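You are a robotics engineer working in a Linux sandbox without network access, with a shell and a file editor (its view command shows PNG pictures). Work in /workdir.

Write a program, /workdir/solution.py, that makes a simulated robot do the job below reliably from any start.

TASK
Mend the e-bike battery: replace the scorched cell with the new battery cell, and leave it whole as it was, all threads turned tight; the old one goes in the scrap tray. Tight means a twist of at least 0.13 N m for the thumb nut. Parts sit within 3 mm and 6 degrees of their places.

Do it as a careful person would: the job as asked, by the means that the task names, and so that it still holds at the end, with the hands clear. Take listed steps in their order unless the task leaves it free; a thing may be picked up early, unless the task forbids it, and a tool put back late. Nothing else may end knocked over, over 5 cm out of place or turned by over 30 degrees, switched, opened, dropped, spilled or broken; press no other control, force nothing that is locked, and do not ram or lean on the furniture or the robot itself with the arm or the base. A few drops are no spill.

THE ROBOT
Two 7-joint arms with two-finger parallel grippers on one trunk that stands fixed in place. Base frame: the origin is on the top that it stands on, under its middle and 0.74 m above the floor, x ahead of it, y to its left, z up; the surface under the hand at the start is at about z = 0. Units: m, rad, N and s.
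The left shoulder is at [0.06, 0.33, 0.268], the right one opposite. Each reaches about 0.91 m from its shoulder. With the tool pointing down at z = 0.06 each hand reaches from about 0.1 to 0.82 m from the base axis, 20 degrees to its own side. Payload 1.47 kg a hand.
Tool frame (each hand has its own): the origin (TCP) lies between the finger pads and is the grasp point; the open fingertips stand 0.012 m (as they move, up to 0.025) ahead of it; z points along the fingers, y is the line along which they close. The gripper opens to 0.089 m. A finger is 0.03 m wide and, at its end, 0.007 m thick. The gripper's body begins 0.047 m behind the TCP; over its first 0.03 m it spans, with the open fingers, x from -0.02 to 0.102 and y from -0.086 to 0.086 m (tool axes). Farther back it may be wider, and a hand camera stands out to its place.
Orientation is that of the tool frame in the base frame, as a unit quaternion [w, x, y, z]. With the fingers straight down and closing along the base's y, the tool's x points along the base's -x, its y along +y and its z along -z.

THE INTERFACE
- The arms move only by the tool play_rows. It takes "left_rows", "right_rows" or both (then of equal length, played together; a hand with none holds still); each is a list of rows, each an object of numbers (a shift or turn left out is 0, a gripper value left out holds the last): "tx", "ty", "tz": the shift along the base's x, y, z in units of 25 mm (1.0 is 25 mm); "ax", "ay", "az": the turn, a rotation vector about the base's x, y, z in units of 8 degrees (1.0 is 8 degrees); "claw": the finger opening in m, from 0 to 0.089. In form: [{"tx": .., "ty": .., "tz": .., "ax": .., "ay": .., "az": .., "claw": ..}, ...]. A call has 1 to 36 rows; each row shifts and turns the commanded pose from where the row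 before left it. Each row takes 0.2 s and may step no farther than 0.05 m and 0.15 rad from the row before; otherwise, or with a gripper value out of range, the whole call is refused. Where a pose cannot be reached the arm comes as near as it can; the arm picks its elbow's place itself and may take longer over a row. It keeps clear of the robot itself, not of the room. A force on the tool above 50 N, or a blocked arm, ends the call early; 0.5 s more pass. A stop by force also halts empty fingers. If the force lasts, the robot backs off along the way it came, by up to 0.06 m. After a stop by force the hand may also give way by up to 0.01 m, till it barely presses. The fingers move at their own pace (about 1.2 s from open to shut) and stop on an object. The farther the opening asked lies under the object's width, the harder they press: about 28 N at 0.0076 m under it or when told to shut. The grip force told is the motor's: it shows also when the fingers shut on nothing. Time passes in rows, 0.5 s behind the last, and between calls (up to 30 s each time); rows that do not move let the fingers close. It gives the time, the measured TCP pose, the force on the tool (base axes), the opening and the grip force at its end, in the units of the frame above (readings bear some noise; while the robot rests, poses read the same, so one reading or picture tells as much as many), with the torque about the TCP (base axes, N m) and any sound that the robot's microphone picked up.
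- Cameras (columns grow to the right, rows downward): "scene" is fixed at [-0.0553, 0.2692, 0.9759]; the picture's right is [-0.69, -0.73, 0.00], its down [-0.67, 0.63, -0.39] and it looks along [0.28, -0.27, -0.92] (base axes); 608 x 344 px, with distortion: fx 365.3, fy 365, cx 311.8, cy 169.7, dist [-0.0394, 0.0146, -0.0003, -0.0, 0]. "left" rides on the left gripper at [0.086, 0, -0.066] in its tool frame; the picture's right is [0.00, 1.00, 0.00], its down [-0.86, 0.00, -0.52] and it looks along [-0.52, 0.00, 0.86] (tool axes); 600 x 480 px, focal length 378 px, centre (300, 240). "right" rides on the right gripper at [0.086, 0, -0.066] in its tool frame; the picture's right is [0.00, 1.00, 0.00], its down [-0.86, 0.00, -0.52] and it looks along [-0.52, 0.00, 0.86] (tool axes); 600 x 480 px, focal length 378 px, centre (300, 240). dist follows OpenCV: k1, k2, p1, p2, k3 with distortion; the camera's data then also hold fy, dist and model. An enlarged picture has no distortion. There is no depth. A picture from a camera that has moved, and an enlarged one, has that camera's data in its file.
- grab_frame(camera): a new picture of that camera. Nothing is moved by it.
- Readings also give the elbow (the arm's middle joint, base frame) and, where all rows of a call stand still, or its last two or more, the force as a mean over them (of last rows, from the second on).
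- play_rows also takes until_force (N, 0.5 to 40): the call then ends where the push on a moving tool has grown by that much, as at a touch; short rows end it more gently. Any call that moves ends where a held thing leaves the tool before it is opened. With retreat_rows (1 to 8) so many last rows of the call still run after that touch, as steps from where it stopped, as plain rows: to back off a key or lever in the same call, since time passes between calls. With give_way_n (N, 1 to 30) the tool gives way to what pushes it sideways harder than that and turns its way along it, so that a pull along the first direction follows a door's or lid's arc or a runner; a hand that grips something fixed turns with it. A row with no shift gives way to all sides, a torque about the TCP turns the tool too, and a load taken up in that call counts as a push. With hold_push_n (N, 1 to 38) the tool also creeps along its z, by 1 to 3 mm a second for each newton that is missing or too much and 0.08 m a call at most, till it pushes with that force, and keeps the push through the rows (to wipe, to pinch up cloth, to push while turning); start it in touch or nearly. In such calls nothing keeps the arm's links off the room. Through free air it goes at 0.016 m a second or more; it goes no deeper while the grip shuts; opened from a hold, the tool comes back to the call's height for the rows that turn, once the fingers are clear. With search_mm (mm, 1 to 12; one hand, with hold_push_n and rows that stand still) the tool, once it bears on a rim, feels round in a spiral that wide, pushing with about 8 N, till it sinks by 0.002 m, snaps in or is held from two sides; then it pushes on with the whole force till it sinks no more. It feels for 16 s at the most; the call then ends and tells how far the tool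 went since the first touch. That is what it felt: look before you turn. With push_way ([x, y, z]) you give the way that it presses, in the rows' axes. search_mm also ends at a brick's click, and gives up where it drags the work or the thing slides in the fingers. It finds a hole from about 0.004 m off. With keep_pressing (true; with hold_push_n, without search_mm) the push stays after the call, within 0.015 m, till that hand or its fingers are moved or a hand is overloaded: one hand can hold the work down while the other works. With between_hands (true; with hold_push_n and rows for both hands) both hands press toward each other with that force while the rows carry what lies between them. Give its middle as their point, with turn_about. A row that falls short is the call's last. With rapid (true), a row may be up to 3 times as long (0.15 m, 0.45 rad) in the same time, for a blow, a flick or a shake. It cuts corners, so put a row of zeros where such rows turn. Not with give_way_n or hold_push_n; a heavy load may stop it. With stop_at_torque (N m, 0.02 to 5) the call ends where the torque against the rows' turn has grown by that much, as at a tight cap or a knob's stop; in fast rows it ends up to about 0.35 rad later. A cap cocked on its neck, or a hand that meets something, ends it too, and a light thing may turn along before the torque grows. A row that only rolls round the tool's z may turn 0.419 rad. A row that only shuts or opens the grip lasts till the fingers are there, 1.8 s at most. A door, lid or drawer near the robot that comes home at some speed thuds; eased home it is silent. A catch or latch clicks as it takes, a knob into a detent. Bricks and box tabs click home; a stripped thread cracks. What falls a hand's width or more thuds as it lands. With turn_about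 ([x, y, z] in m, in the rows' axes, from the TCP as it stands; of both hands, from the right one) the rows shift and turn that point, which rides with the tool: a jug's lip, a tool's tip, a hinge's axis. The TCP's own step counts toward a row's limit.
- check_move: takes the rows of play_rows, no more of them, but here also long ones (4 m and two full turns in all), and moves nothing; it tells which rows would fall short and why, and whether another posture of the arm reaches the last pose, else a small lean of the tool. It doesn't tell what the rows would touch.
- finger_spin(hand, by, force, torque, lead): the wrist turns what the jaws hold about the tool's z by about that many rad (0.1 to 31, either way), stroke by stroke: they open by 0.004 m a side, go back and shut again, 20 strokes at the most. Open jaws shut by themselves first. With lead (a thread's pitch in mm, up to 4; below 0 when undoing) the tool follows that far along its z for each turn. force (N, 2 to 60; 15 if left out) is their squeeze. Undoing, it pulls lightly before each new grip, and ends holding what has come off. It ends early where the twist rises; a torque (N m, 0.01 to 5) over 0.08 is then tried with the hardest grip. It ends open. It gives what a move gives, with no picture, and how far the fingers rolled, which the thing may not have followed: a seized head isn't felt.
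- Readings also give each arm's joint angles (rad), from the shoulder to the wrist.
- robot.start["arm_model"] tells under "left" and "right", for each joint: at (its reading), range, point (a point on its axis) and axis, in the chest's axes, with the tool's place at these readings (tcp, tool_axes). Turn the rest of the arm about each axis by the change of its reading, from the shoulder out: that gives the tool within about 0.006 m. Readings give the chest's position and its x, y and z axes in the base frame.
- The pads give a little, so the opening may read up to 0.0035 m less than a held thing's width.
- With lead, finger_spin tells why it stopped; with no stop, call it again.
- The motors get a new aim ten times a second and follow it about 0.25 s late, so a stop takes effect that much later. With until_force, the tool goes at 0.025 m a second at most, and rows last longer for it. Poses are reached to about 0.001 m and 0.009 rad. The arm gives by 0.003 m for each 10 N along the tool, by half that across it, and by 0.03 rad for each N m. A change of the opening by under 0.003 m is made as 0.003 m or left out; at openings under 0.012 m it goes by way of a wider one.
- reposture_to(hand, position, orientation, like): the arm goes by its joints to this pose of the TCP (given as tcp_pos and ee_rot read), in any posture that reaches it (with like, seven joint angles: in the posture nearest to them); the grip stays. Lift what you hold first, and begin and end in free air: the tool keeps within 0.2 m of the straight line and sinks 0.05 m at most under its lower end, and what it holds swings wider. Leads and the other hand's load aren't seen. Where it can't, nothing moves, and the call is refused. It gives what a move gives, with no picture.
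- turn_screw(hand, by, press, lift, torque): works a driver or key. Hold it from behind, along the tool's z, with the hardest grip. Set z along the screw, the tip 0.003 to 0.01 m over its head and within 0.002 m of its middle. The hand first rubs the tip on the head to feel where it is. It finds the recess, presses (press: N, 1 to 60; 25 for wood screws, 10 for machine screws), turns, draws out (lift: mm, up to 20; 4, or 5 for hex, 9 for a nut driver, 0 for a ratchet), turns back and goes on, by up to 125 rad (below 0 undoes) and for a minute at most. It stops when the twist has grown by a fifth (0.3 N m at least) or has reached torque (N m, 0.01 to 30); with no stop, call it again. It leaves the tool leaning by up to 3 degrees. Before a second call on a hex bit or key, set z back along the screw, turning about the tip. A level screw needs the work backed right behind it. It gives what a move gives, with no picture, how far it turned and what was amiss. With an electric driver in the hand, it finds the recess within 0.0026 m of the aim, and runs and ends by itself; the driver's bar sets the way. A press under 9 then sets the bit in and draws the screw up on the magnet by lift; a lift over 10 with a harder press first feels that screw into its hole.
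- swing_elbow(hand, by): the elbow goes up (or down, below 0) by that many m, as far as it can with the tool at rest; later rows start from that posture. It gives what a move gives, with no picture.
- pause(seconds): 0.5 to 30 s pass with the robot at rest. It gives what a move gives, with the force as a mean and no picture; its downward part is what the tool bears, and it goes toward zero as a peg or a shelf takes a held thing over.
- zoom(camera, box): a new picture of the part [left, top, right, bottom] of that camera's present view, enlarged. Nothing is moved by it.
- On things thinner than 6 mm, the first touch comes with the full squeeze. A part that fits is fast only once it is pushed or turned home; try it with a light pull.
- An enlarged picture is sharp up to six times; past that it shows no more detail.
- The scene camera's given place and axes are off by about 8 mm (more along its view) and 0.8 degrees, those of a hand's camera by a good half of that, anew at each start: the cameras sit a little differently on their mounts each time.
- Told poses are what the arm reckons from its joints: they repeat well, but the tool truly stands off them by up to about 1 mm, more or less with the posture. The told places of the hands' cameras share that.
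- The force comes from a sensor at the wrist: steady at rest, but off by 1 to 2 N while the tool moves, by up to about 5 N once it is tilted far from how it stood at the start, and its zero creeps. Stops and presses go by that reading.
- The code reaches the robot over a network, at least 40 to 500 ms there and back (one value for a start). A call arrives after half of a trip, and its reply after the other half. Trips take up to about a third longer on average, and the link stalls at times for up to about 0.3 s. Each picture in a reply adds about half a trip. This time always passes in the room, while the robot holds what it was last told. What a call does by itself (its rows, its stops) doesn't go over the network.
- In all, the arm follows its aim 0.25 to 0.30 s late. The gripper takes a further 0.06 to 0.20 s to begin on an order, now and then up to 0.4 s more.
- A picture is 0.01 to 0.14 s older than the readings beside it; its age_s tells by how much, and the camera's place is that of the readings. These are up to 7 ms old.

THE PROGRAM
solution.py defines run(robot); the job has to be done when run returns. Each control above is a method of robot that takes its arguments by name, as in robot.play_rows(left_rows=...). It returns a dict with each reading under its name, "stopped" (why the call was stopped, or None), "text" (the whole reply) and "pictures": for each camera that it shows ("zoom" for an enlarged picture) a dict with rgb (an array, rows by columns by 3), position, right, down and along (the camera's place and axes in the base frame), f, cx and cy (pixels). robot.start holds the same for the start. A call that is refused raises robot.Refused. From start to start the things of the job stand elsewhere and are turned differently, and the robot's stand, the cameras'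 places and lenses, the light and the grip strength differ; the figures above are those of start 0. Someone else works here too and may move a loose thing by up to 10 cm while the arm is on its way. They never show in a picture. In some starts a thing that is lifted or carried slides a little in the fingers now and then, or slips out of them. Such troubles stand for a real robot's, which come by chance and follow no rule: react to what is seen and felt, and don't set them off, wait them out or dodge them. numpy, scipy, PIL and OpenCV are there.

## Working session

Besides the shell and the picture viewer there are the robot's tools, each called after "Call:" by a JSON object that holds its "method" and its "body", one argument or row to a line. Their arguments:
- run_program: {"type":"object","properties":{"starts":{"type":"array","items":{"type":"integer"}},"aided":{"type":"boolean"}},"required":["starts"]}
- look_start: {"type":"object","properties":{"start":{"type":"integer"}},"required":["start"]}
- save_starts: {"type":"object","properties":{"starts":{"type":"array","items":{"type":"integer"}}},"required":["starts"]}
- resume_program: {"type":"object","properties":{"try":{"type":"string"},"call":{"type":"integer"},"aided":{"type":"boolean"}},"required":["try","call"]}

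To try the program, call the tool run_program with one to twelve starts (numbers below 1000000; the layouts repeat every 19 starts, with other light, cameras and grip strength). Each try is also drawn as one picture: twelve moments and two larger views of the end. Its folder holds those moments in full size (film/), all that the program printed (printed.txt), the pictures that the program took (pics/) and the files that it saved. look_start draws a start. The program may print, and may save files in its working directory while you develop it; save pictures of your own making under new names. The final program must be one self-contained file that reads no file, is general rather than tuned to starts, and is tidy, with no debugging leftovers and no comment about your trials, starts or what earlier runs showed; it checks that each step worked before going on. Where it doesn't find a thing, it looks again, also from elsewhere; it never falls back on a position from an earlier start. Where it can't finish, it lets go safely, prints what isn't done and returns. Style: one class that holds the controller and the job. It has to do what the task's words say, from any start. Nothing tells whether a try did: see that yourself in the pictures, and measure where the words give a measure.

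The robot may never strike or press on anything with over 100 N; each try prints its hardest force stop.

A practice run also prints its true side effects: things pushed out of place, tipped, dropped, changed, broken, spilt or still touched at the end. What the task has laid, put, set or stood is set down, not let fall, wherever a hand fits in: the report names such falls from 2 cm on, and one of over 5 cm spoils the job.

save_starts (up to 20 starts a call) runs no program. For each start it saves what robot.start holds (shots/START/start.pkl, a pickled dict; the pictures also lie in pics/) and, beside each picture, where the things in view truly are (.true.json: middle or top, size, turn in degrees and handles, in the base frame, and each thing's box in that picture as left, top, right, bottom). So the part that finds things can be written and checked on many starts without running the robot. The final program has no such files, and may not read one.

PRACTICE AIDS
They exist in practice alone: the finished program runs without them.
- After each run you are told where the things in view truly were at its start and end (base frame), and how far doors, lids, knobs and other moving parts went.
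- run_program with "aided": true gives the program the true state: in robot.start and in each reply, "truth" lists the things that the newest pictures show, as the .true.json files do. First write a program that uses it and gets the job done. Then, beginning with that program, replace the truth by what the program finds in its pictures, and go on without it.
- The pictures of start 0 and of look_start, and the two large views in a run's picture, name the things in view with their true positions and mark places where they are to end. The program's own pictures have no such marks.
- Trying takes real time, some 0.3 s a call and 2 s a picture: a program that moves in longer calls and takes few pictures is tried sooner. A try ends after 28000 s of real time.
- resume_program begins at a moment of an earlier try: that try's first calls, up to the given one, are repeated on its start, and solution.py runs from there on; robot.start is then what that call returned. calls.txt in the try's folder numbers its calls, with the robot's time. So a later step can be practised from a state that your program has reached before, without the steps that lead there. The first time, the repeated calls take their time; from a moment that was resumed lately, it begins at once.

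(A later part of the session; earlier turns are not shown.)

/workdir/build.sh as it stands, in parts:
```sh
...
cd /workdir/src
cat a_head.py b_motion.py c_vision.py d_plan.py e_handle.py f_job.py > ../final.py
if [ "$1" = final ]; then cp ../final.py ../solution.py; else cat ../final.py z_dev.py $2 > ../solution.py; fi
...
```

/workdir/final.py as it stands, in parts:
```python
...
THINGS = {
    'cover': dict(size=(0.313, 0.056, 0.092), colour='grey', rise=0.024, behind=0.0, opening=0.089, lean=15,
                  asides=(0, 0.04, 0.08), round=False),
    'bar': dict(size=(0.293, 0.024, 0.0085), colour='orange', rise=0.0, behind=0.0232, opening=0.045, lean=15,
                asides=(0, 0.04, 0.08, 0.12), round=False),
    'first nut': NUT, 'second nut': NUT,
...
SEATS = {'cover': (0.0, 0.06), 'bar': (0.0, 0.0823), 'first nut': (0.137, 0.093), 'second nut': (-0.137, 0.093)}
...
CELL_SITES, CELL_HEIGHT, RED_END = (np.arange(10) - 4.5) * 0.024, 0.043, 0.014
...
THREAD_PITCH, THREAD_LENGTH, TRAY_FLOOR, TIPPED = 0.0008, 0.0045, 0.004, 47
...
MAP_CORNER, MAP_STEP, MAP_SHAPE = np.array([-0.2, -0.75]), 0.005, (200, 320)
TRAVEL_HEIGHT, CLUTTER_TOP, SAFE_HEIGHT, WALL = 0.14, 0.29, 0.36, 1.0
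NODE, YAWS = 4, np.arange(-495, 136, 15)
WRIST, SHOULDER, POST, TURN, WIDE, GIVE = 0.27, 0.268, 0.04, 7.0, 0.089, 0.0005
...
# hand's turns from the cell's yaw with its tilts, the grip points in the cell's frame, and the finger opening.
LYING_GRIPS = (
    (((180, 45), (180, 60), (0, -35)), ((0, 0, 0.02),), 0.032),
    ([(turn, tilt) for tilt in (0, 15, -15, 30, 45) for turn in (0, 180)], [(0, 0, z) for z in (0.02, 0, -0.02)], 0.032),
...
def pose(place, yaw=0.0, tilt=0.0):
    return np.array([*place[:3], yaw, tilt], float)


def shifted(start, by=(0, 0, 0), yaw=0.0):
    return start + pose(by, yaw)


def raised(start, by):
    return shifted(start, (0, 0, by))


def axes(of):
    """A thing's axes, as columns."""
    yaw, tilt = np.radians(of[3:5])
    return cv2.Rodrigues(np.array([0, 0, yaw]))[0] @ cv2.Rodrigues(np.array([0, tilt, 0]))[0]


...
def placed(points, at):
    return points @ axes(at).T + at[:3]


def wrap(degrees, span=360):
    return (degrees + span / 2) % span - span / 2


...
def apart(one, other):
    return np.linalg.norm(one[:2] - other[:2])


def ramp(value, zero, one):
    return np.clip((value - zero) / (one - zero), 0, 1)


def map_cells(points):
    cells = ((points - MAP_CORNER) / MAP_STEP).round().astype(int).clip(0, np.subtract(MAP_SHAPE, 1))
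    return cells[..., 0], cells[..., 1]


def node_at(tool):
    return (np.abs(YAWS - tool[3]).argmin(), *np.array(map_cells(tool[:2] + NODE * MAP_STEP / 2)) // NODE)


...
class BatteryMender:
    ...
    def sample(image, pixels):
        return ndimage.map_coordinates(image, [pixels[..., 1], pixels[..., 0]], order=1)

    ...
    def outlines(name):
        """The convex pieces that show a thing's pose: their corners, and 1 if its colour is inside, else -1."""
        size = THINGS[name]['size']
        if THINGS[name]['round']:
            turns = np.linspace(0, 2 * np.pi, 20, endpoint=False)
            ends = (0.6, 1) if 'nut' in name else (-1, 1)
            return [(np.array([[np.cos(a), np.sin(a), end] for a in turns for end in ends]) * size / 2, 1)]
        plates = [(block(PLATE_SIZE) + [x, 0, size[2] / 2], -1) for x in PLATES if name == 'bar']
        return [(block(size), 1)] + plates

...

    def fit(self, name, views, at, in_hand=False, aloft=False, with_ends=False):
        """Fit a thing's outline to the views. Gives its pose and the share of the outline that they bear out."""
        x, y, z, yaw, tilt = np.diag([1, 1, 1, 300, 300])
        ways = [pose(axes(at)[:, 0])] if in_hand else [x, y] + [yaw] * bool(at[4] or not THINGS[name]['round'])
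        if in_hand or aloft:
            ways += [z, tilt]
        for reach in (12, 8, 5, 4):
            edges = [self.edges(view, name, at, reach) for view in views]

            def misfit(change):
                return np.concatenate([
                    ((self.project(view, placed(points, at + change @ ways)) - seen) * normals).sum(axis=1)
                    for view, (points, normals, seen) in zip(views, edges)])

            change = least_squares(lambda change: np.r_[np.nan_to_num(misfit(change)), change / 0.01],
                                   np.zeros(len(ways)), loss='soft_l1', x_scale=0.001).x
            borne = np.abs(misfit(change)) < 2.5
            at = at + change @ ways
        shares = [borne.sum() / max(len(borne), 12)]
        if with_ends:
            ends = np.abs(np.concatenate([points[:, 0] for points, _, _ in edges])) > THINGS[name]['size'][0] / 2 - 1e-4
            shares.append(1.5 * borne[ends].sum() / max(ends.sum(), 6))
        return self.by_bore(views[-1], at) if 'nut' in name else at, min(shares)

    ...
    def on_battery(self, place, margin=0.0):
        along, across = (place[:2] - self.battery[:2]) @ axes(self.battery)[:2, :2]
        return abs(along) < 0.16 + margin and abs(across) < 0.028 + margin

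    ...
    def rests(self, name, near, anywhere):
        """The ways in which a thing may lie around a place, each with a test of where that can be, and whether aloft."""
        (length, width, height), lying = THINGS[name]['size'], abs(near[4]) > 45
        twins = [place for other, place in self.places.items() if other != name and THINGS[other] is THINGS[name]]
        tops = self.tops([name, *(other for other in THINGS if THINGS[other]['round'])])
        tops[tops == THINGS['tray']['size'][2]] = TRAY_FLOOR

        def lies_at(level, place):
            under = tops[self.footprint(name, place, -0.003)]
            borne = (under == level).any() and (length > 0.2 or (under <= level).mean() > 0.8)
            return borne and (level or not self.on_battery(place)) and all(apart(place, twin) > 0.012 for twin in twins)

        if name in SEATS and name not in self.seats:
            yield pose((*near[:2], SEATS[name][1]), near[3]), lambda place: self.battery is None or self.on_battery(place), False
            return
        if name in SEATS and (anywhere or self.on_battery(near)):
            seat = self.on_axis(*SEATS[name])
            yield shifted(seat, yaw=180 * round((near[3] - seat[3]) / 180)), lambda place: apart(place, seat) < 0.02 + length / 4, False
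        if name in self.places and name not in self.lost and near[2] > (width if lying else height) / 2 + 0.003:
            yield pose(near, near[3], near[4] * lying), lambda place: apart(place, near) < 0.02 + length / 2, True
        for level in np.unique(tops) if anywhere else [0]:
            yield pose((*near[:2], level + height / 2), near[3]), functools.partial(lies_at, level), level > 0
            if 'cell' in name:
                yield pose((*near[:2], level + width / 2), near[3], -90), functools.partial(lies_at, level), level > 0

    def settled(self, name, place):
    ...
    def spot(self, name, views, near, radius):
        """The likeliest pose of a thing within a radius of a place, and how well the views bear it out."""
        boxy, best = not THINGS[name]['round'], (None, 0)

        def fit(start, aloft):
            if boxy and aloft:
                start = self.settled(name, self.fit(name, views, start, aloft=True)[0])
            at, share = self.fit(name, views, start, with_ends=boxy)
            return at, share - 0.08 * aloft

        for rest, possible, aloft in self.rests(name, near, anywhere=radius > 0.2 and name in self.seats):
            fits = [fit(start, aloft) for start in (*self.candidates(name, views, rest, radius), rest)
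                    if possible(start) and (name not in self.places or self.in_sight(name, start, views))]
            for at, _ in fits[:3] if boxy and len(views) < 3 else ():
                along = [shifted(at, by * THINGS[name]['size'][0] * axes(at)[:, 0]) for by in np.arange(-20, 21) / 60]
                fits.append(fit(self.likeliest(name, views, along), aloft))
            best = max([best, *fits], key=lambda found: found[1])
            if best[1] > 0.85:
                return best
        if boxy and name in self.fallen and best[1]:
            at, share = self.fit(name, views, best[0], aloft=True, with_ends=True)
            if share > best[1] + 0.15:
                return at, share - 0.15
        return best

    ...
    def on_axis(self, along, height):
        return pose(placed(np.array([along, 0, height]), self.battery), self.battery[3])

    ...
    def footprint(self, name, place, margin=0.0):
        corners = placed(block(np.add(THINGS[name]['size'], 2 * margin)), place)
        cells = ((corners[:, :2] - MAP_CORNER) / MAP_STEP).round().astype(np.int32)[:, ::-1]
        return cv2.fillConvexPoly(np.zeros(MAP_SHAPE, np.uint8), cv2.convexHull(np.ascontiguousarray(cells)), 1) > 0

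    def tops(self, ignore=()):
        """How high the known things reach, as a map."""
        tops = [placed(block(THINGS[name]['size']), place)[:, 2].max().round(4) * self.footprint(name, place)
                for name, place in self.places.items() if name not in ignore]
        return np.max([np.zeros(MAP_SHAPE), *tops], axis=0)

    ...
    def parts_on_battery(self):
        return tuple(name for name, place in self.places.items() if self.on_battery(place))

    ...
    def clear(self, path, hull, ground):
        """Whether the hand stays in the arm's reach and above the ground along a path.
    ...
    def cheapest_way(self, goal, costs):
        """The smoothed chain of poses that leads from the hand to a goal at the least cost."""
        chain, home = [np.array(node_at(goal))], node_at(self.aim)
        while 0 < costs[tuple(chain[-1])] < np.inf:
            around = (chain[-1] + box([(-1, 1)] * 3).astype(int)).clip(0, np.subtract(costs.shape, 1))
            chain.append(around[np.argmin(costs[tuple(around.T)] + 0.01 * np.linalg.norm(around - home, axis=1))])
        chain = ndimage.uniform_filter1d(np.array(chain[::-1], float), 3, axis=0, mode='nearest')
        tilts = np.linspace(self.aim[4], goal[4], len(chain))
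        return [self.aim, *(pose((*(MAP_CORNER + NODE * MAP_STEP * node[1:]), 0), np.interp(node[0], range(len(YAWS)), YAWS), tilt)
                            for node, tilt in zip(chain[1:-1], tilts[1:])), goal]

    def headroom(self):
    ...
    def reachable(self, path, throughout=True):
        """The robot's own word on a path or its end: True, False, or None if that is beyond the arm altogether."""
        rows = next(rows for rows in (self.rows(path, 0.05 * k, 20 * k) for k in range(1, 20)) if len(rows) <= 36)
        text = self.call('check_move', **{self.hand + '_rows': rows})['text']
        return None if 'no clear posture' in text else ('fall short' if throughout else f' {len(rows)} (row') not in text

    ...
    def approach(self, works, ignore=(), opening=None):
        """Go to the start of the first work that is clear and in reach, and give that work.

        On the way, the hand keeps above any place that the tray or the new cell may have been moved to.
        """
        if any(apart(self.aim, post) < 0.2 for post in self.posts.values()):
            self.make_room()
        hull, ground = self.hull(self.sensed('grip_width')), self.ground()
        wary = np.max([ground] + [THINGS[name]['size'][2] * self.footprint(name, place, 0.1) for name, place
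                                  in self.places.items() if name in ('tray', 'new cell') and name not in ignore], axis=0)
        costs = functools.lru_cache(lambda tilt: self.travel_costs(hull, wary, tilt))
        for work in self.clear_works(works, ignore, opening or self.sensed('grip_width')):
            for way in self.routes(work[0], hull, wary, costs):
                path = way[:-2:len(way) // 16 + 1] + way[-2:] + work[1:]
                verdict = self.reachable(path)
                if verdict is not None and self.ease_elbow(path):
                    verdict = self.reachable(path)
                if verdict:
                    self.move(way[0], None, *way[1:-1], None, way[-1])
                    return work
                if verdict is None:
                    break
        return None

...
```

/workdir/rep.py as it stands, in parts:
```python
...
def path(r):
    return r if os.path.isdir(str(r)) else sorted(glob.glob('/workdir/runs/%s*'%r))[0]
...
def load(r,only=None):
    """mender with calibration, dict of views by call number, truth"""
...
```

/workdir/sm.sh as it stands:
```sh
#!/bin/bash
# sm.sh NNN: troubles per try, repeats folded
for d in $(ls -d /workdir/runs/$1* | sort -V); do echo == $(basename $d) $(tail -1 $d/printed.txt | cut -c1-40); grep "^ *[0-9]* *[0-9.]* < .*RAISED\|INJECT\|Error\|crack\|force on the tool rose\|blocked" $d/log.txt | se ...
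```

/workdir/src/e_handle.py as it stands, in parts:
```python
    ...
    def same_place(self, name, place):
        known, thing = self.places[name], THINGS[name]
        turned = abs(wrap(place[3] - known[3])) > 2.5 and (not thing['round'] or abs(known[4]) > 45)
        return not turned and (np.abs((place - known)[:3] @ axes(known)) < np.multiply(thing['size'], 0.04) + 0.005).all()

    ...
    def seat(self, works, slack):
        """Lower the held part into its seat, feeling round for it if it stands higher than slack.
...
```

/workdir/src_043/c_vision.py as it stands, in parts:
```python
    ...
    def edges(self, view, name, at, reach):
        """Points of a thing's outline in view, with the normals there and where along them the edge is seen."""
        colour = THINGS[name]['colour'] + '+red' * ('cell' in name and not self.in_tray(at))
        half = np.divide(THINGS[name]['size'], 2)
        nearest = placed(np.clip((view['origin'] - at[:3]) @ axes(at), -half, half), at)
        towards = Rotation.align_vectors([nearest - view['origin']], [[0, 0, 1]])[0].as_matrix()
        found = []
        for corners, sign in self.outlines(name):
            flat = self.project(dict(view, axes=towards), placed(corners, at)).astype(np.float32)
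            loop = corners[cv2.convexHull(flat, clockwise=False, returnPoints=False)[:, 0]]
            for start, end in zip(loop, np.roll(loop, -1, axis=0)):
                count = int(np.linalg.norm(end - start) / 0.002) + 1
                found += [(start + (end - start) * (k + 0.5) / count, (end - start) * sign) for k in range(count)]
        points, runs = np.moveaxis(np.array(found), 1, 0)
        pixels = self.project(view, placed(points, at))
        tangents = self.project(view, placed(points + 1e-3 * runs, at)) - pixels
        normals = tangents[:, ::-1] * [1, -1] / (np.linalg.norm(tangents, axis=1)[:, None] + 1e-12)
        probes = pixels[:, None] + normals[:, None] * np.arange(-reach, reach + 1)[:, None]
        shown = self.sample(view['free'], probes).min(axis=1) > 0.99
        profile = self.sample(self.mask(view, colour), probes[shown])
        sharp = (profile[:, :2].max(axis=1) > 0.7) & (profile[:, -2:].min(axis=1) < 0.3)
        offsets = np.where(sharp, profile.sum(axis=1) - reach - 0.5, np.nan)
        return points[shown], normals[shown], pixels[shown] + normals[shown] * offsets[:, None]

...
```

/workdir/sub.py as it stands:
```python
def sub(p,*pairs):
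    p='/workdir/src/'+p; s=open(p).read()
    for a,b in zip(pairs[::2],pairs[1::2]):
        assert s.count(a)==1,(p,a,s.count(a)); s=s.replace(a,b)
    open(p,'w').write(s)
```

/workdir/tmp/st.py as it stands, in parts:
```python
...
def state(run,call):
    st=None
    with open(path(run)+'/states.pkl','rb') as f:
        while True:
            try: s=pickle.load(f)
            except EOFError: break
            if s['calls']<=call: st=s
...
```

```bash
cd /workdir && cat > tmp/e45.py <<'E'
from sub import sub
sub('d_plan.py',
"""        for level in np.unique(tops) if anywhere else [0]:
            yield pose((*near[:2], level + height / 2), near[3]), functools.partial(lies_at, level), level > 0
            if 'cell' in name:
                yield pose((*near[:2], level + width / 2), near[3], -90), functools.partial(lies_at, level), level > 0
""",
"""        for level in np.unique(tops) if anywhere else sorted({0, TRAY_FLOOR} & {0, tops[map_cells(near[:2])]}):
            if 'cell' not in name or level < 0.03:
                yield pose((*near[:2], level + height / 2), near[3]), functools.partial(lies_at, level), level > 0
            if 'cell' in name:
                yield pose((*near[:2], level + width / 2), near[3], -90), functools.partial(lies_at, level), level > 0
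""",
"at, share = self.fit(name, views, start, with_ends=boxy)", "at, share = self.fit(name, views, start, whole=True)",
"aloft=True, with_ends=True)", "aloft=True, whole=True)")
sub('c_vision.py',
'''in_hand=False, aloft=False, with_ends=False):
        """Fit a thing's outline to the views. Gives its pose and the share of the outline that they bear out."""
''','''in_hand=False, aloft=False, whole=False):
        """Fit a thing's outline to the views. Gives its pose and the share of the outline that they bear out.

        With whole, it counts against the share if little of a cell is in view, or no end of a long thing.
        """
''',
"""max(len(borne), 12)]
        if with_ends:""","""max(len(borne), 70 if whole and 'cell' in name else 12)]
        if whole and not THINGS[name]['round']:""")
sub('e_handle.py',
"""        turned = abs(wrap(place[3] - known[3])) > 2.5 and (not thing['round'] or abs(known[4]) > 45)
""","""        turned = abs(wrap(place[3] - known[3])) > (2.5 if not thing['round'] else 6 if abs(known[4]) > 45 else 180)
""")
E
PYTHONPATH=. python tmp/e45.py && ./build.sh && cat > tmp/q2.py <<'E'
import sys; sys.path.insert(0,'/workdir'); sys.path.insert(0,'/workdir/tmp')
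from st import *
r='063_start202'; m,V=load(r,{176,179,295,298,312,329,335})
s=state(r,298); print(s['calls']); keep=m.lens_error; m.__dict__.update(s)
for n,near,rad in ((295,[0.1471,-0.1866,0.0367,-91.2,0],.14),(298,[0.1471,-0.1866,0.0367,-91.2,0],.3),(312,[0.2575,0.0396,0.0885,0,-90],.3),(179,[0.2789,0.009,0.0982,-90,0],.3),(329,[0.2281,0.094,0.113,0,0],.3),(335,[0.2215,0.0938,0.113,0,0],.14)):
    print(n,m.spot('old cell',[V[n]],np.array(near,float),rad))
E
python tmp/q2.py; awk 'length>120' final.py | wc -l; awk 'length>120 {print FILENAME":"FNR": "$0}' src/[a-f]*.py
```

```text
1625 final.py
298
295 (array([   0.1458,   -0.1889,    0.039 , -180.    ,    0.    ]), np.float64(0.7276923076923077))
298 (array([   0.1437,   -0.1907,    0.039 , -180.    ,    0.    ]), np.float64(0.6635897435897437))
312 (array([ 0.1458, -0.1918,  0.039 ,  0.    ,  0.    ]), np.float64(0.7533333333333334))
179 (array([   0.2721,    0.0767,    0.035 , -180.    ,    0.    ]), np.float64(0.49107142857142855))
329 (array([0.2215, 0.0938, 0.113 , 0.    , 0.    ]), np.float64(0.8628571428571429))
335 (array([  0.1594,   0.2094,   0.0105, 177.8789, -90.    ]), np.float64(0.38571428571428573))
23
src/a_head.py:68:     ([(turn, tilt) for tilt in (0, 15, -15, 30, 45) for turn in (0, 180)], [(0, 0, z) for z in (0.02, 0, -0.02)], 0.032),
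src/a_head.py:69:     ([(turn, tilt) for tilt in (0, 15, -15, 30, 45) for turn in (90, -90)], [(0, y, 0) for y in (0, 0.013, -0.013)], WIDE),
src/c_vision.py:188:         shown = (self.sample(view['free'], probes).min(axis=1) > 0.99) & (points[:, 2] < (half[2] - RED_END if on_red else 1))
src/d_plan.py:19:         """The ways in which a thing may lie around a place, each with a test of where that can be, and whether aloft."""
src/d_plan.py:31:             yield pose((*near[:2], SEATS[name][1]), near[3]), lambda place: self.battery is None or self.on_battery(place), False
src/d_plan.py:35:             yield shifted(seat, yaw=180 * round((near[3] - seat[3]) / 180)), lambda place: apart(place, seat) < 0.02 + length / 4, False
src/d_plan.py:245:         nook = ramp(ndimage.distance_transform_edt(ground < 0.12)[::NODE, ::NODE] * MAP_STEP, 0.11, 0.04) * bool(self.held)
src/d_plan.py:251:             cells, lowest = np.unique((points[:, :2] / MAP_STEP / 2).round().astype(int) * 2 + rim, axis=0, return_index=True)
src/d_plan.py:276:         return [self.aim, *(pose((*(MAP_CORNER + NODE * MAP_STEP * node[1:]), 0), np.interp(node[0], range(len(YAWS)), YAWS), tilt)
src/d_plan.py:300:             needs = np.maximum(needs, np.linspace(start[2], goal[2], len(needs))).clip(TRAVEL_HEIGHT * (apart(start, goal) > 0.02))
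src/d_plan.py:308:         """Ways from the hand's pose to a goal. The straight one comes first, unless it climbs or a load could roll off."""
src/d_plan.py:322:         return None if 'no clear posture' in text else ('fall short' if throughout else f' {len(rows)} (row') not in text
src/d_plan.py:352:                                   in self.places.items() if name in ('tray', 'new cell') and name not in ignore], axis=0)
src/d_plan.py:372:             if (not step.any() or self.clear([self.aim, aside], hull, ground)) and self.reachable([aside, raised(aside, 0.05)]):
src/d_plan.py:386:         loose = np.any([self.footprint(*entry) for entry in self.places.items() if not self.on_battery(entry[1])], axis=0)
src/d_plan.py:389:         room, leeway, sky = (ndimage.distance_transform_edt(free) * MAP_STEP for free in (ground == 0, ~loose, ground < 0.12))
src/d_plan.py:398:         spines = np.linspace(-0.5, 0.5, 15)[:, None] * (length - width) * [[axes(pose((0, 0, 0), yaw))[:2, 0]] for yaw in yaws]
src/e_handle.py:21:                 point = pose(placed(np.array([aside if tilt > 0 else -aside, 0, thing['rise'] + higher]), facing), yaw, tilt)
src/e_handle.py:38:             if any(apart(first, old) < 0.01 and abs(wrap(first[3] - old[3])) + abs(first[4] - old[4]) < 20 for old in self.spent):
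src/e_handle.py:52:         return not turned and (np.abs((place - known)[:3] @ axes(known)) < np.multiply(thing['size'], 0.04) + 0.005).all()
src/e_handle.py:82:         widths = THINGS[name]['size'][1:] if abs(self.places[name][4]) > 45 or 'nut' in name else THINGS[name]['size'][1]
src/e_handle.py:153:         """Ways to press on a flat thing and drag it over the bare table to where a grip gets at it, the shortest first."""
src/f_job.py:22:         lean, aside = {'cover': (5, 0.01), 'bar': (30, 0.1), 'old cell': (180, 0.1), 'new cell': (20, 0.004)}.get(name, (5, 0.002))
```

```bash
cd /workdir && cat > tmp/e46.py <<'E'
from sub import sub
sub('a_head.py',
"""    ([(turn, tilt) for tilt in (0, 15, -15, 30, 45) for turn in (0, 180)], [(0, 0, z) for z in (0.02, 0, -0.02)], 0.032),
    ([(turn, tilt) for tilt in (0, 15, -15, 30, 45) for turn in (90, -90)], [(0, y, 0) for y in (0, 0.013, -0.013)], WIDE),
""","""    ([(turn, tilt) for tilt in TILTS for turn in (0, 180)], [(0, 0, z) for z in (0.02, 0, -0.02)], 0.032),
    ([(turn, tilt) for tilt in TILTS for turn in (90, -90)], [(0, y, 0) for y in (0, 0.013, -0.013)], WIDE),
""",
"LYING_GRIPS = (\n", "TILTS = (0, 15, -15, 30, 45)\nLYING_GRIPS = (\n")
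sub('c_vision.py',
"""        shown = (self.sample(view['free'], probes).min(axis=1) > 0.99) & (points[:, 2] < (half[2] - RED_END if on_red else 1))
""","""        shown = self.sample(view['free'], probes).min(axis=1) > 0.99
        if on_red:
            shown &= points[:, 2] < half[2] - RED_END
""")
sub('d_plan.py',
'''"""The ways in which a thing may lie around a place, each with a test of where that can be, and whether aloft."""''',
'''"""The ways a thing may lie around a place: a pose, a test of where that can be, and whether it is aloft."""''',
"""            yield pose((*near[:2], SEATS[name][1]), near[3]), lambda place: self.battery is None or self.on_battery(place), False
""","""            seat = pose((*near[:2], SEATS[name][1]), near[3])
            yield seat, lambda place: self.battery is None or self.on_battery(place), False
""",
"""            seat = self.on_axis(*SEATS[name])
            yield shifted(seat, yaw=180 * round((near[3] - seat[3]) / 180)), lambda place: apart(place, seat) < 0.02 + length / 4, False
""","""            seat = shifted(self.on_axis(*SEATS[name]), yaw=180 * round((near[3] - self.battery[3]) / 180))
            yield seat, lambda place: apart(place, seat) < 0.02 + length / 4, False
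""",
"""        nook = ramp(ndimage.distance_transform_edt(ground < 0.12)[::NODE, ::NODE] * MAP_STEP, 0.11, 0.04) * bool(self.held)
""","""        nook = ramp(distances(ground < 0.12)[::NODE, ::NODE], 0.11, 0.04) * bool(self.held)
""",
"""            cells, lowest = np.unique((points[:, :2] / MAP_STEP / 2).round().astype(int) * 2 + rim, axis=0, return_index=True)
""","""            cells = (points[:, :2] / MAP_STEP / 2).round().astype(int) * 2 + rim
            cells, lowest = np.unique(cells, axis=0, return_index=True)
""",
"""        tilts = np.linspace(self.aim[4], goal[4], len(chain))
        return [self.aim, *(pose((*(MAP_CORNER + NODE * MAP_STEP * node[1:]), 0), np.interp(node[0], range(len(YAWS)), YAWS), tilt)
                            for node, tilt in zip(chain[1:-1], tilts[1:])), goal]
""","""        spots, yaws = MAP_CORNER + NODE * MAP_STEP * chain[:, 1:], np.interp(chain[:, 0], range(len(YAWS)), YAWS)
        tools = np.c_[spots, np.zeros(len(chain)), yaws, np.linspace(self.aim[4], goal[4], len(chain))]
        return [self.aim, *tools[1:-1], goal]
""",
"""            needs = np.maximum(needs, np.linspace(start[2], goal[2], len(needs))).clip(TRAVEL_HEIGHT * (apart(start, goal) > 0.02))
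""","""            needs = np.maximum(needs, np.linspace(start[2], goal[2], len(needs)))
            needs = needs.clip(TRAVEL_HEIGHT if apart(start, goal) > 0.02 else 0)
""",
'''"""Ways from the hand's pose to a goal. The straight one comes first, unless it climbs or a load could roll off."""''',
'''"""Ways from the hand to a goal. The straight one comes first, unless it climbs or a load could roll off."""''',
"""        return None if 'no clear posture' in text else ('fall short' if throughout else f' {len(rows)} (row') not in text
""","""        if 'no clear posture' in text:
            return None
        return ('fall short' if throughout else f' {len(rows)} (row') not in text
""",
"""        wary = np.max([ground] + [THINGS[name]['size'][2] * self.footprint(name, place, 0.1) for name, place
                                  in self.places.items() if name in ('tray', 'new cell') and name not in ignore], axis=0)
""","""        wary = np.max([ground] + [THINGS[name]['size'][2] * self.footprint(name, self.places[name], 0.1)
                                  for name in {'tray', 'new cell'} & set(self.places) - set(ignore)], axis=0)
""",
"""            if (not step.any() or self.clear([self.aim, aside], hull, ground)) and self.reachable([aside, raised(aside, 0.05)]):
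""","""            free = not step.any() or self.clear([self.aim, aside], hull, ground)
            if free and self.reachable([aside, raised(aside, 0.05)]):
""",
"""        loose = np.any([self.footprint(*entry) for entry in self.places.items() if not self.on_battery(entry[1])], axis=0)
""","""        loose = self.tops(self.parts_on_battery()) > 0
""",
"""(ndimage.distance_transform_edt(free) * MAP_STEP for free in (ground == 0, ~loose, ground < 0.12))""",
"""distances(ground == 0), distances(~loose), distances(ground < 0.12)""",
"""        spines = np.linspace(-0.5, 0.5, 15)[:, None] * (length - width) * [[axes(pose((0, 0, 0), yaw))[:2, 0]] for yaw in yaws]
""","""        spine = np.linspace(-0.5, 0.5, 15)[:, None] * (length - width)
        spines = spine * [[axes(pose((0, 0, 0), yaw))[:2, 0]] for yaw in yaws]
""")
sub('a_head.py',
"def node_at(tool):", '''def distances(free):
    """For each cell of a map, how far it is to the nearest one that is not free."""
    return ndimage.distance_transform_edt(free) * MAP_STEP


def node_at(tool):''')
sub('e_handle.py',
"""                point = pose(placed(np.array([aside if tilt > 0 else -aside, 0, thing['rise'] + higher]), facing), yaw, tilt)
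""","""                offset = np.array([aside if tilt > 0 else -aside, 0, thing['rise'] + higher])
                point = pose(placed(offset, facing), yaw, tilt)
""",
"""            if any(apart(first, old) < 0.01 and abs(wrap(first[3] - old[3])) + abs(first[4] - old[4]) < 20 for old in self.spent):
""","""            if any(apart(first, old) < 0.01 and np.abs(wrap((first - old)[3:])).sum() < 20 for old in self.spent):
""",
"""        return not turned and (np.abs((place - known)[:3] @ axes(known)) < np.multiply(thing['size'], 0.04) + 0.005).all()
""","""        shift = np.abs((place - known)[:3] @ axes(known))
        return not turned and (shift < np.multiply(thing['size'], 0.04) + 0.005).all()
""",
"""        widths = THINGS[name]['size'][1:] if abs(self.places[name][4]) > 45 or 'nut' in name else THINGS[name]['size'][1]
""","""        size = THINGS[name]['size']
        widths = size[1:] if abs(self.places[name][4]) > 45 or 'nut' in name else size[1]
""",
'''"""Ways to press on a flat thing and drag it over the bare table to where a grip gets at it, the shortest first."""''',
'''"""Ways to press on a flat thing and drag it over bare table to where a grip gets at it, shortest first."""''')
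sub('f_job.py',
"""        lean, aside = {'cover': (5, 0.01), 'bar': (30, 0.1), 'old cell': (180, 0.1), 'new cell': (20, 0.004)}.get(name, (5, 0.002))
""","""        limits = {'cover': (5, 0.01), 'bar': (30, 0.1), 'old cell': (180, 0.1), 'new cell': (20, 0.004)}
        lean, aside = limits.get(name, (5, 0.002))
""")
E
PYTHONPATH=. python tmp/e46.py && ./build.sh && awk 'length>120' final.py | wc -l; python -m pyflakes final.py 2>&1 | head; python - <<'E'
import re
s=open('/workdir/final.py').read()
names=set(re.findall(r'def (\w+)',s))|set(re.findall(r'\b([A-Z][A-Z_]{2,})\b',s))
print([n for n in names if len(re.findall(r'\b'+n+r'\b',s))<2])
E
(time timeout 500 python mock.py q 0 7) 2>&1 | tail -8
```

```text
1644 final.py
0
python3.13: No module named pyflakes
['__init__', 'MORPH_OPEN', 'CC_STAT_AREA']
layout 0 The battery is mended.
    [('r', [0.008, 0.227, 0.068, -54.359, 30.0]), ('r', [0.53, -0.36, 0.07, -138.652, 0.0])] 8s
layout 7 The battery is mended.
    [('r', [0.065, 0.16, 0.07, -45.55, 0.0])] 5s

real	0m13.536s
user	0m13.519s
sys	0m0.204s
```

Call:
{"method": "run_program", "body": {
  "starts": [338,339,340,341,342,343,344,345,346,347,348,349],
  "aided": false
}}

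```text
start 338: the program ran to its end; ended at 844 s after 426 calls; force stops 0; side effects: none; picture: runs/064_start338/film.png
truly, at the start (base frame, m): battery cell middle [0.33, 0.149, 0.035], turned 93.0 degrees; battery cover middle [0.225, 0.08, 0.06], turned -90.0 degrees; pack scrap top [0.199, -0.169, 0.004], turned -90.0 degrees; battery leaflet middle [0.495, 0.021, 0.133], turned -78.0 degrees; scrap tray middle [0.199, -0.169, 0.013], turned -90.0 degrees; cell block middle [0.225, 0.41, 0.011], turned -90.0 degrees
truly, at the end (base frame, m): battery cell middle [0.225, 0.092, 0.043], turned 123.0 degrees; battery cover middle [0.225, 0.08, 0.06], turned -90.0 degrees; scorched cell middle [0.201, -0.166, 0.039], turned 134.0 degrees; pack scrap top [0.199, -0.169, 0.004], turned -90.0 degrees; scrap tray middle [0.199, -0.169, 0.013], turned -90.0 degrees
The battery is mended.

start 339: the program ran to its end; ended at 723 s after 353 calls; force stops 0; side effects: none; picture: runs/064_start339/film.png
truly, at the start (base frame, m): battery cell middle [0.178, 0.047, 0.035], turned 148.0 degrees; battery cover middle [0.275, 0.03, 0.06], turned -90.0 degrees; pack scrap top [0.157, -0.16, 0.004], turned -66.0 degrees; battery leaflet middle [0.52, 0.039, 0.133], turned -75.0 degrees; cell block middle [0.275, 0.36, 0.011], turned -90.0 degrees; scrap tray middle [0.157, -0.16, 0.013], turned -66.0 degrees
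truly, at the end (base frame, m): battery cell middle [0.275, 0.042, 0.043], turned 121.0 degrees; battery cover middle [0.275, 0.03, 0.06], turned -90.0 degrees; scorched cell middle [0.158, -0.159, 0.039], turned -120.0 degrees; pack scrap top [0.157, -0.16, 0.004], turned -66.0 degrees
The battery is mended.

start 340: the program ran to its end; ended at 816 s after 381 calls; force stops 0; side effects: none; picture: runs/064_start340/film.png
truly, at the start (base frame, m): battery cell middle [0.188, 0.028, 0.035], turned 70.0 degrees; battery cover middle [0.275, 0.03, 0.06], turned -90.0 degrees; pack scrap top [0.159, -0.239, 0.004], turned -96.0 degrees; battery leaflet middle [0.583, -0.027, 0.133], turned -100.0 degrees; cell block middle [0.275, 0.36, 0.011], turned -90.0 degrees; scrap tray middle [0.159, -0.239, 0.013], turned -96.0 degrees
truly, at the end (base frame, m): battery cell middle [0.275, 0.042, 0.043], turned 44.0 degrees; battery cover middle [0.275, 0.03, 0.06], turned -90.0 degrees; scorched cell middle [0.166, -0.233, 0.039], turned -131.0 degrees; pack scrap top [0.159, -0.239, 0.004], turned -96.0 degrees; scrap tray middle [0.159, -0.239, 0.013], turned -96.0 degrees
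The battery is mended.

start 341: the program ran to its end; ended at 759 s after 363 calls; force stops 0; side effects: none; picture: runs/064_start341/film.png
truly, at the start (base frame, m): battery cell middle [0.232, 0.197, 0.035], turned 17.0 degrees; battery cover middle [0.175, 0.03, 0.06], turned -90.0 degrees; pack scrap top [0.299, -0.229, 0.004], turned -51.0 degrees; battery leaflet middle [0.505, 0.107, 0.133], turned -93.0 degrees; scrap tray middle [0.299, -0.229, 0.013], turned -51.0 degrees
truly, at the end (base frame, m): battery cell middle [0.176, 0.043, 0.043], turned 35.0 degrees; battery cover middle [0.175, 0.03, 0.06], turned -90.0 degrees; scorched cell middle [0.299, -0.229, 0.039], turned -166.0 degrees; pack scrap top [0.299, -0.229, 0.004], turned -51.0 degrees; scrap tray middle [0.299, -0.229, 0.013], turned -51.0 degrees
The battery is mended.

start 342: the program ran to its end; ended at 859 s after 379 calls; force stops 0; side effects: none; picture: runs/064_start342/film.png
truly, at the start (base frame, m): battery cell middle [0.003, 0.233, 0.035], turned -59.0 degrees; battery cover middle [0.225, 0.08, 0.06], turned -90.0 degrees; pack scrap top [0.175, -0.213, 0.004], turned -69.0 degrees; battery leaflet middle [0.472, 0.137, 0.133], turned -101.0 degrees; scrap tray middle [0.175, -0.213, 0.013], turned -69.0 degrees; cell block middle [0.225, 0.41, 0.011], turned -90.0 degrees
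truly, at the end (base frame, m): battery cell middle [0.225, 0.092, 0.043], turned -5.0 degrees; battery cover middle [0.225, 0.08, 0.06], turned -90.0 degrees; scorched cell middle [0.176, -0.207, 0.015], turned -179.0 degrees; pack scrap top [0.175, -0.213, 0.004], turned -69.0 degrees; scrap tray middle [0.175, -0.213, 0.013], turned -69.0 degrees
The battery is mended.

start 343: the program ran to its end; ended at 872 s after 370 calls; force stops 0; side effects: none; picture: runs/064_start343/film.png
truly, at the start (base frame, m): battery cell middle [0.413, 0.312, 0.035], turned 170.0 degrees; battery cover middle [0.275, 0.03, 0.06], turned -90.0 degrees; pack scrap top [0.148, -0.179, 0.004], turned -97.0 degrees; battery leaflet middle [0.585, 0.021, 0.133], turned -100.0 degrees; scrap tray middle [0.148, -0.179, 0.013], turned -97.0 degrees; cell block middle [0.275, 0.36, 0.011], turned -90.0 degrees
truly, at the end (base frame, m): battery cell middle [0.275, 0.042, 0.043], turned 139.0 degrees; battery cover middle [0.275, 0.03, 0.06], turned -90.0 degrees; scorched cell middle [0.15, -0.178, 0.039], turned -121.0 degrees; pack scrap top [0.148, -0.179, 0.004], turned -97.0 degrees
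The battery is mended.

start 344: the program ran to its end; ended at 821 s after 383 calls; force stops 0; side effects: none; picture: runs/064_start344/film.png
truly, at the start (base frame, m): battery cell middle [0.12, -0.036, 0.035], turned -122.0 degrees; battery cover middle [0.275, 0.03, 0.06], turned -90.0 degrees; pack scrap top [0.164, -0.206, 0.004], turned -72.0 degrees; battery leaflet middle [0.512, -0.03, 0.133], turned -79.0 degrees; scrap tray middle [0.164, -0.206, 0.013], turned -72.0 degrees; cell block middle [0.275, 0.36, 0.011], turned -90.0 degrees
truly, at the end (base frame, m): battery cover middle [0.275, 0.03, 0.06], turned -90.0 degrees; scorched cell middle [0.163, -0.208, 0.039], turned 50.0 degrees; pack scrap top [0.164, -0.206, 0.004], turned -72.0 degrees; battery leaflet middle [0.512, -0.03, 0.133], turned -79.0 degrees; scrap tray middle [0.164, -0.206, 0.013], turned -72.0 degrees
The battery is mended.

start 345: the program ran to its end; ended at 851 s after 360 calls; force stops 0; side effects: none; picture: runs/064_start345/film.png
truly, at the start (base frame, m): battery cell middle [0.136, 0.144, 0.035], turned -12.0 degrees; battery cover middle [0.275, 0.13, 0.06], turned -90.0 degrees; pack scrap top [0.337, -0.177, 0.004], turned -66.0 degrees; battery leaflet middle [0.462, 0.264, 0.133], turned -89.0 degrees; scrap tray middle [0.337, -0.177, 0.013], turned -66.0 degrees; cell block middle [0.275, 0.46, 0.011], turned -90.0 degrees
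truly, at the end (base frame, m): battery cell middle [0.275, 0.142, 0.043], turned -49.0 degrees; battery cover middle [0.275, 0.13, 0.06], turned -90.0 degrees; scorched cell middle [0.334, -0.178, 0.039], turned -151.0 degrees; pack scrap top [0.337, -0.177, 0.004], turned -66.0 degrees; scrap tray middle [0.337, -0.177, 0.013], turned -66.0 degrees
The battery is mended.

start 346: the program ran to its end; ended at 941 s after 424 calls; force stops 0; side effects: none; picture: runs/064_start346/film.png
truly, at the start (base frame, m): battery cell middle [0.4, 0.373, 0.035], turned 24.0 degrees; battery cover middle [0.225, 0.18, 0.06], turned -90.0 degrees; pack scrap top [0.341, -0.077, 0.004], turned -94.0 degrees; battery leaflet middle [0.507, 0.091, 0.133], turned -92.0 degrees; cell block middle [0.225, 0.51, 0.011], turned -90.0 degrees; scrap tray middle [0.341, -0.077, 0.013], turned -94.0 degrees
truly, at the end (base frame, m): battery cell middle [0.225, 0.192, 0.043], turned -17.0 degrees; battery cover middle [0.225, 0.18, 0.06], turned -90.0 degrees; scorched cell middle [0.341, -0.076, 0.039], turned -108.0 degrees; pack scrap top [0.341, -0.077, 0.004], turned -94.0 degrees
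The battery is mended.

start 347: the program ran to its end; ended at 810 s after 371 calls; force stops 0; side effects: none; picture: runs/064_start347/film.png
truly, at the start (base frame, m): battery cell middle [0.366, 0.053, 0.035], turned 165.0 degrees; battery cover middle [0.275, 0.18, 0.06], turned -90.0 degrees; pack scrap top [0.294, -0.145, 0.004], turned -90.0 degrees; scrap tray middle [0.294, -0.145, 0.013], turned -90.0 degrees; battery leaflet middle [0.556, 0.299, 0.133], turned -71.0 degrees; cell block middle [0.275, 0.51, 0.011], turned -90.0 degrees
truly, at the end (base frame, m): battery cell middle [0.275, 0.192, 0.043], turned 159.0 degrees; battery cover middle [0.275, 0.18, 0.06], turned -90.0 degrees; scorched cell middle [0.296, -0.143, 0.039], turned -141.0 degrees; pack scrap top [0.294, -0.145, 0.004], turned -90.0 degrees; scrap tray middle [0.294, -0.145, 0.013], turned -90.0 degrees
The battery is mended.

start 348: the program ran to its end; ended at 1177 s after 547 calls; force stops 0; side effects: none; picture: runs/064_start348/film.png
truly, at the start (base frame, m): battery cover middle [0.225, 0.18, 0.06], turned -90.0 degrees; pack scrap top [0.165, -0.137, 0.004], turned -108.0 degrees; battery leaflet middle [0.509, 0.139, 0.133], turned -107.0 degrees; cell block middle [0.225, 0.51, 0.011], turned -90.0 degrees
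truly, at the end (base frame, m): 
The battery is mended.

start 349: the program ran to its end; ended at 997 s after 448 calls; force stops 0; side effects: none; picture: runs/064_start349/film.png
truly, at the start (base frame, m): battery cell middle [0.066, 0.16, 0.035], turned 60.0 degrees; battery cover middle [0.175, 0.13, 0.06], turned -90.0 degrees; battery leaflet middle [0.405, 0.244, 0.133], turned -73.0 degrees; cell block middle [0.175, 0.46, 0.011], turned -90.0 degrees
truly, at the end (base frame, m): battery cell middle [0.175, 0.142, 0.043], turned 91.0 degrees; battery cover middle [0.175, 0.13, 0.06], turned -90.0 degrees; scorched cell middle [0.141, -0.152, 0.039], turned -114.0 degrees; pack scrap top [0.142, -0.151, 0.004], turned -112.0 degrees
The battery is mended.
```

```bash
cd /workdir; cp -r src src_064; ./sm.sh 064; grep -l leant runs/064*/log.txt; ls runs/064_start348; cat runs/064_start348/printed.txt | tail -5
```

```text
== 064_start338 The battery is mended.
179 the old cell slipped x2; 396 the cover has slid in the fingers
== 064_start339 The battery is mended.
== 064_start340 The battery is mended.
== 064_start341 The battery is mended.
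== 064_start342 The battery is mended.
173 the old cell slipped
== 064_start343 The battery is mended.
340 the cover has slid in the fingers
== 064_start344 The battery is mended.
353 the cover has slid in the fingers
== 064_start345 The battery is mended.
== 064_start346 The battery is mended.
210 the new cell slipped; 247 the fingers missed the bar
== 064_start347 The battery is mended.
337 the fingers met something on the way to the cover
== 064_start348 The battery is mended.
226 the new cell slipped; 276 the new cell does not stay in sight; 349 the new cell does not go into its seat; 516 the cover has slid in the fingers
== 064_start349 The battery is mended.
417 the fingers met something on the way to the cover
calls.txt
film
film.png
log.txt
pics
printed.txt
rec.pkl
solution.py
states.pkl
The battery is mended.
```

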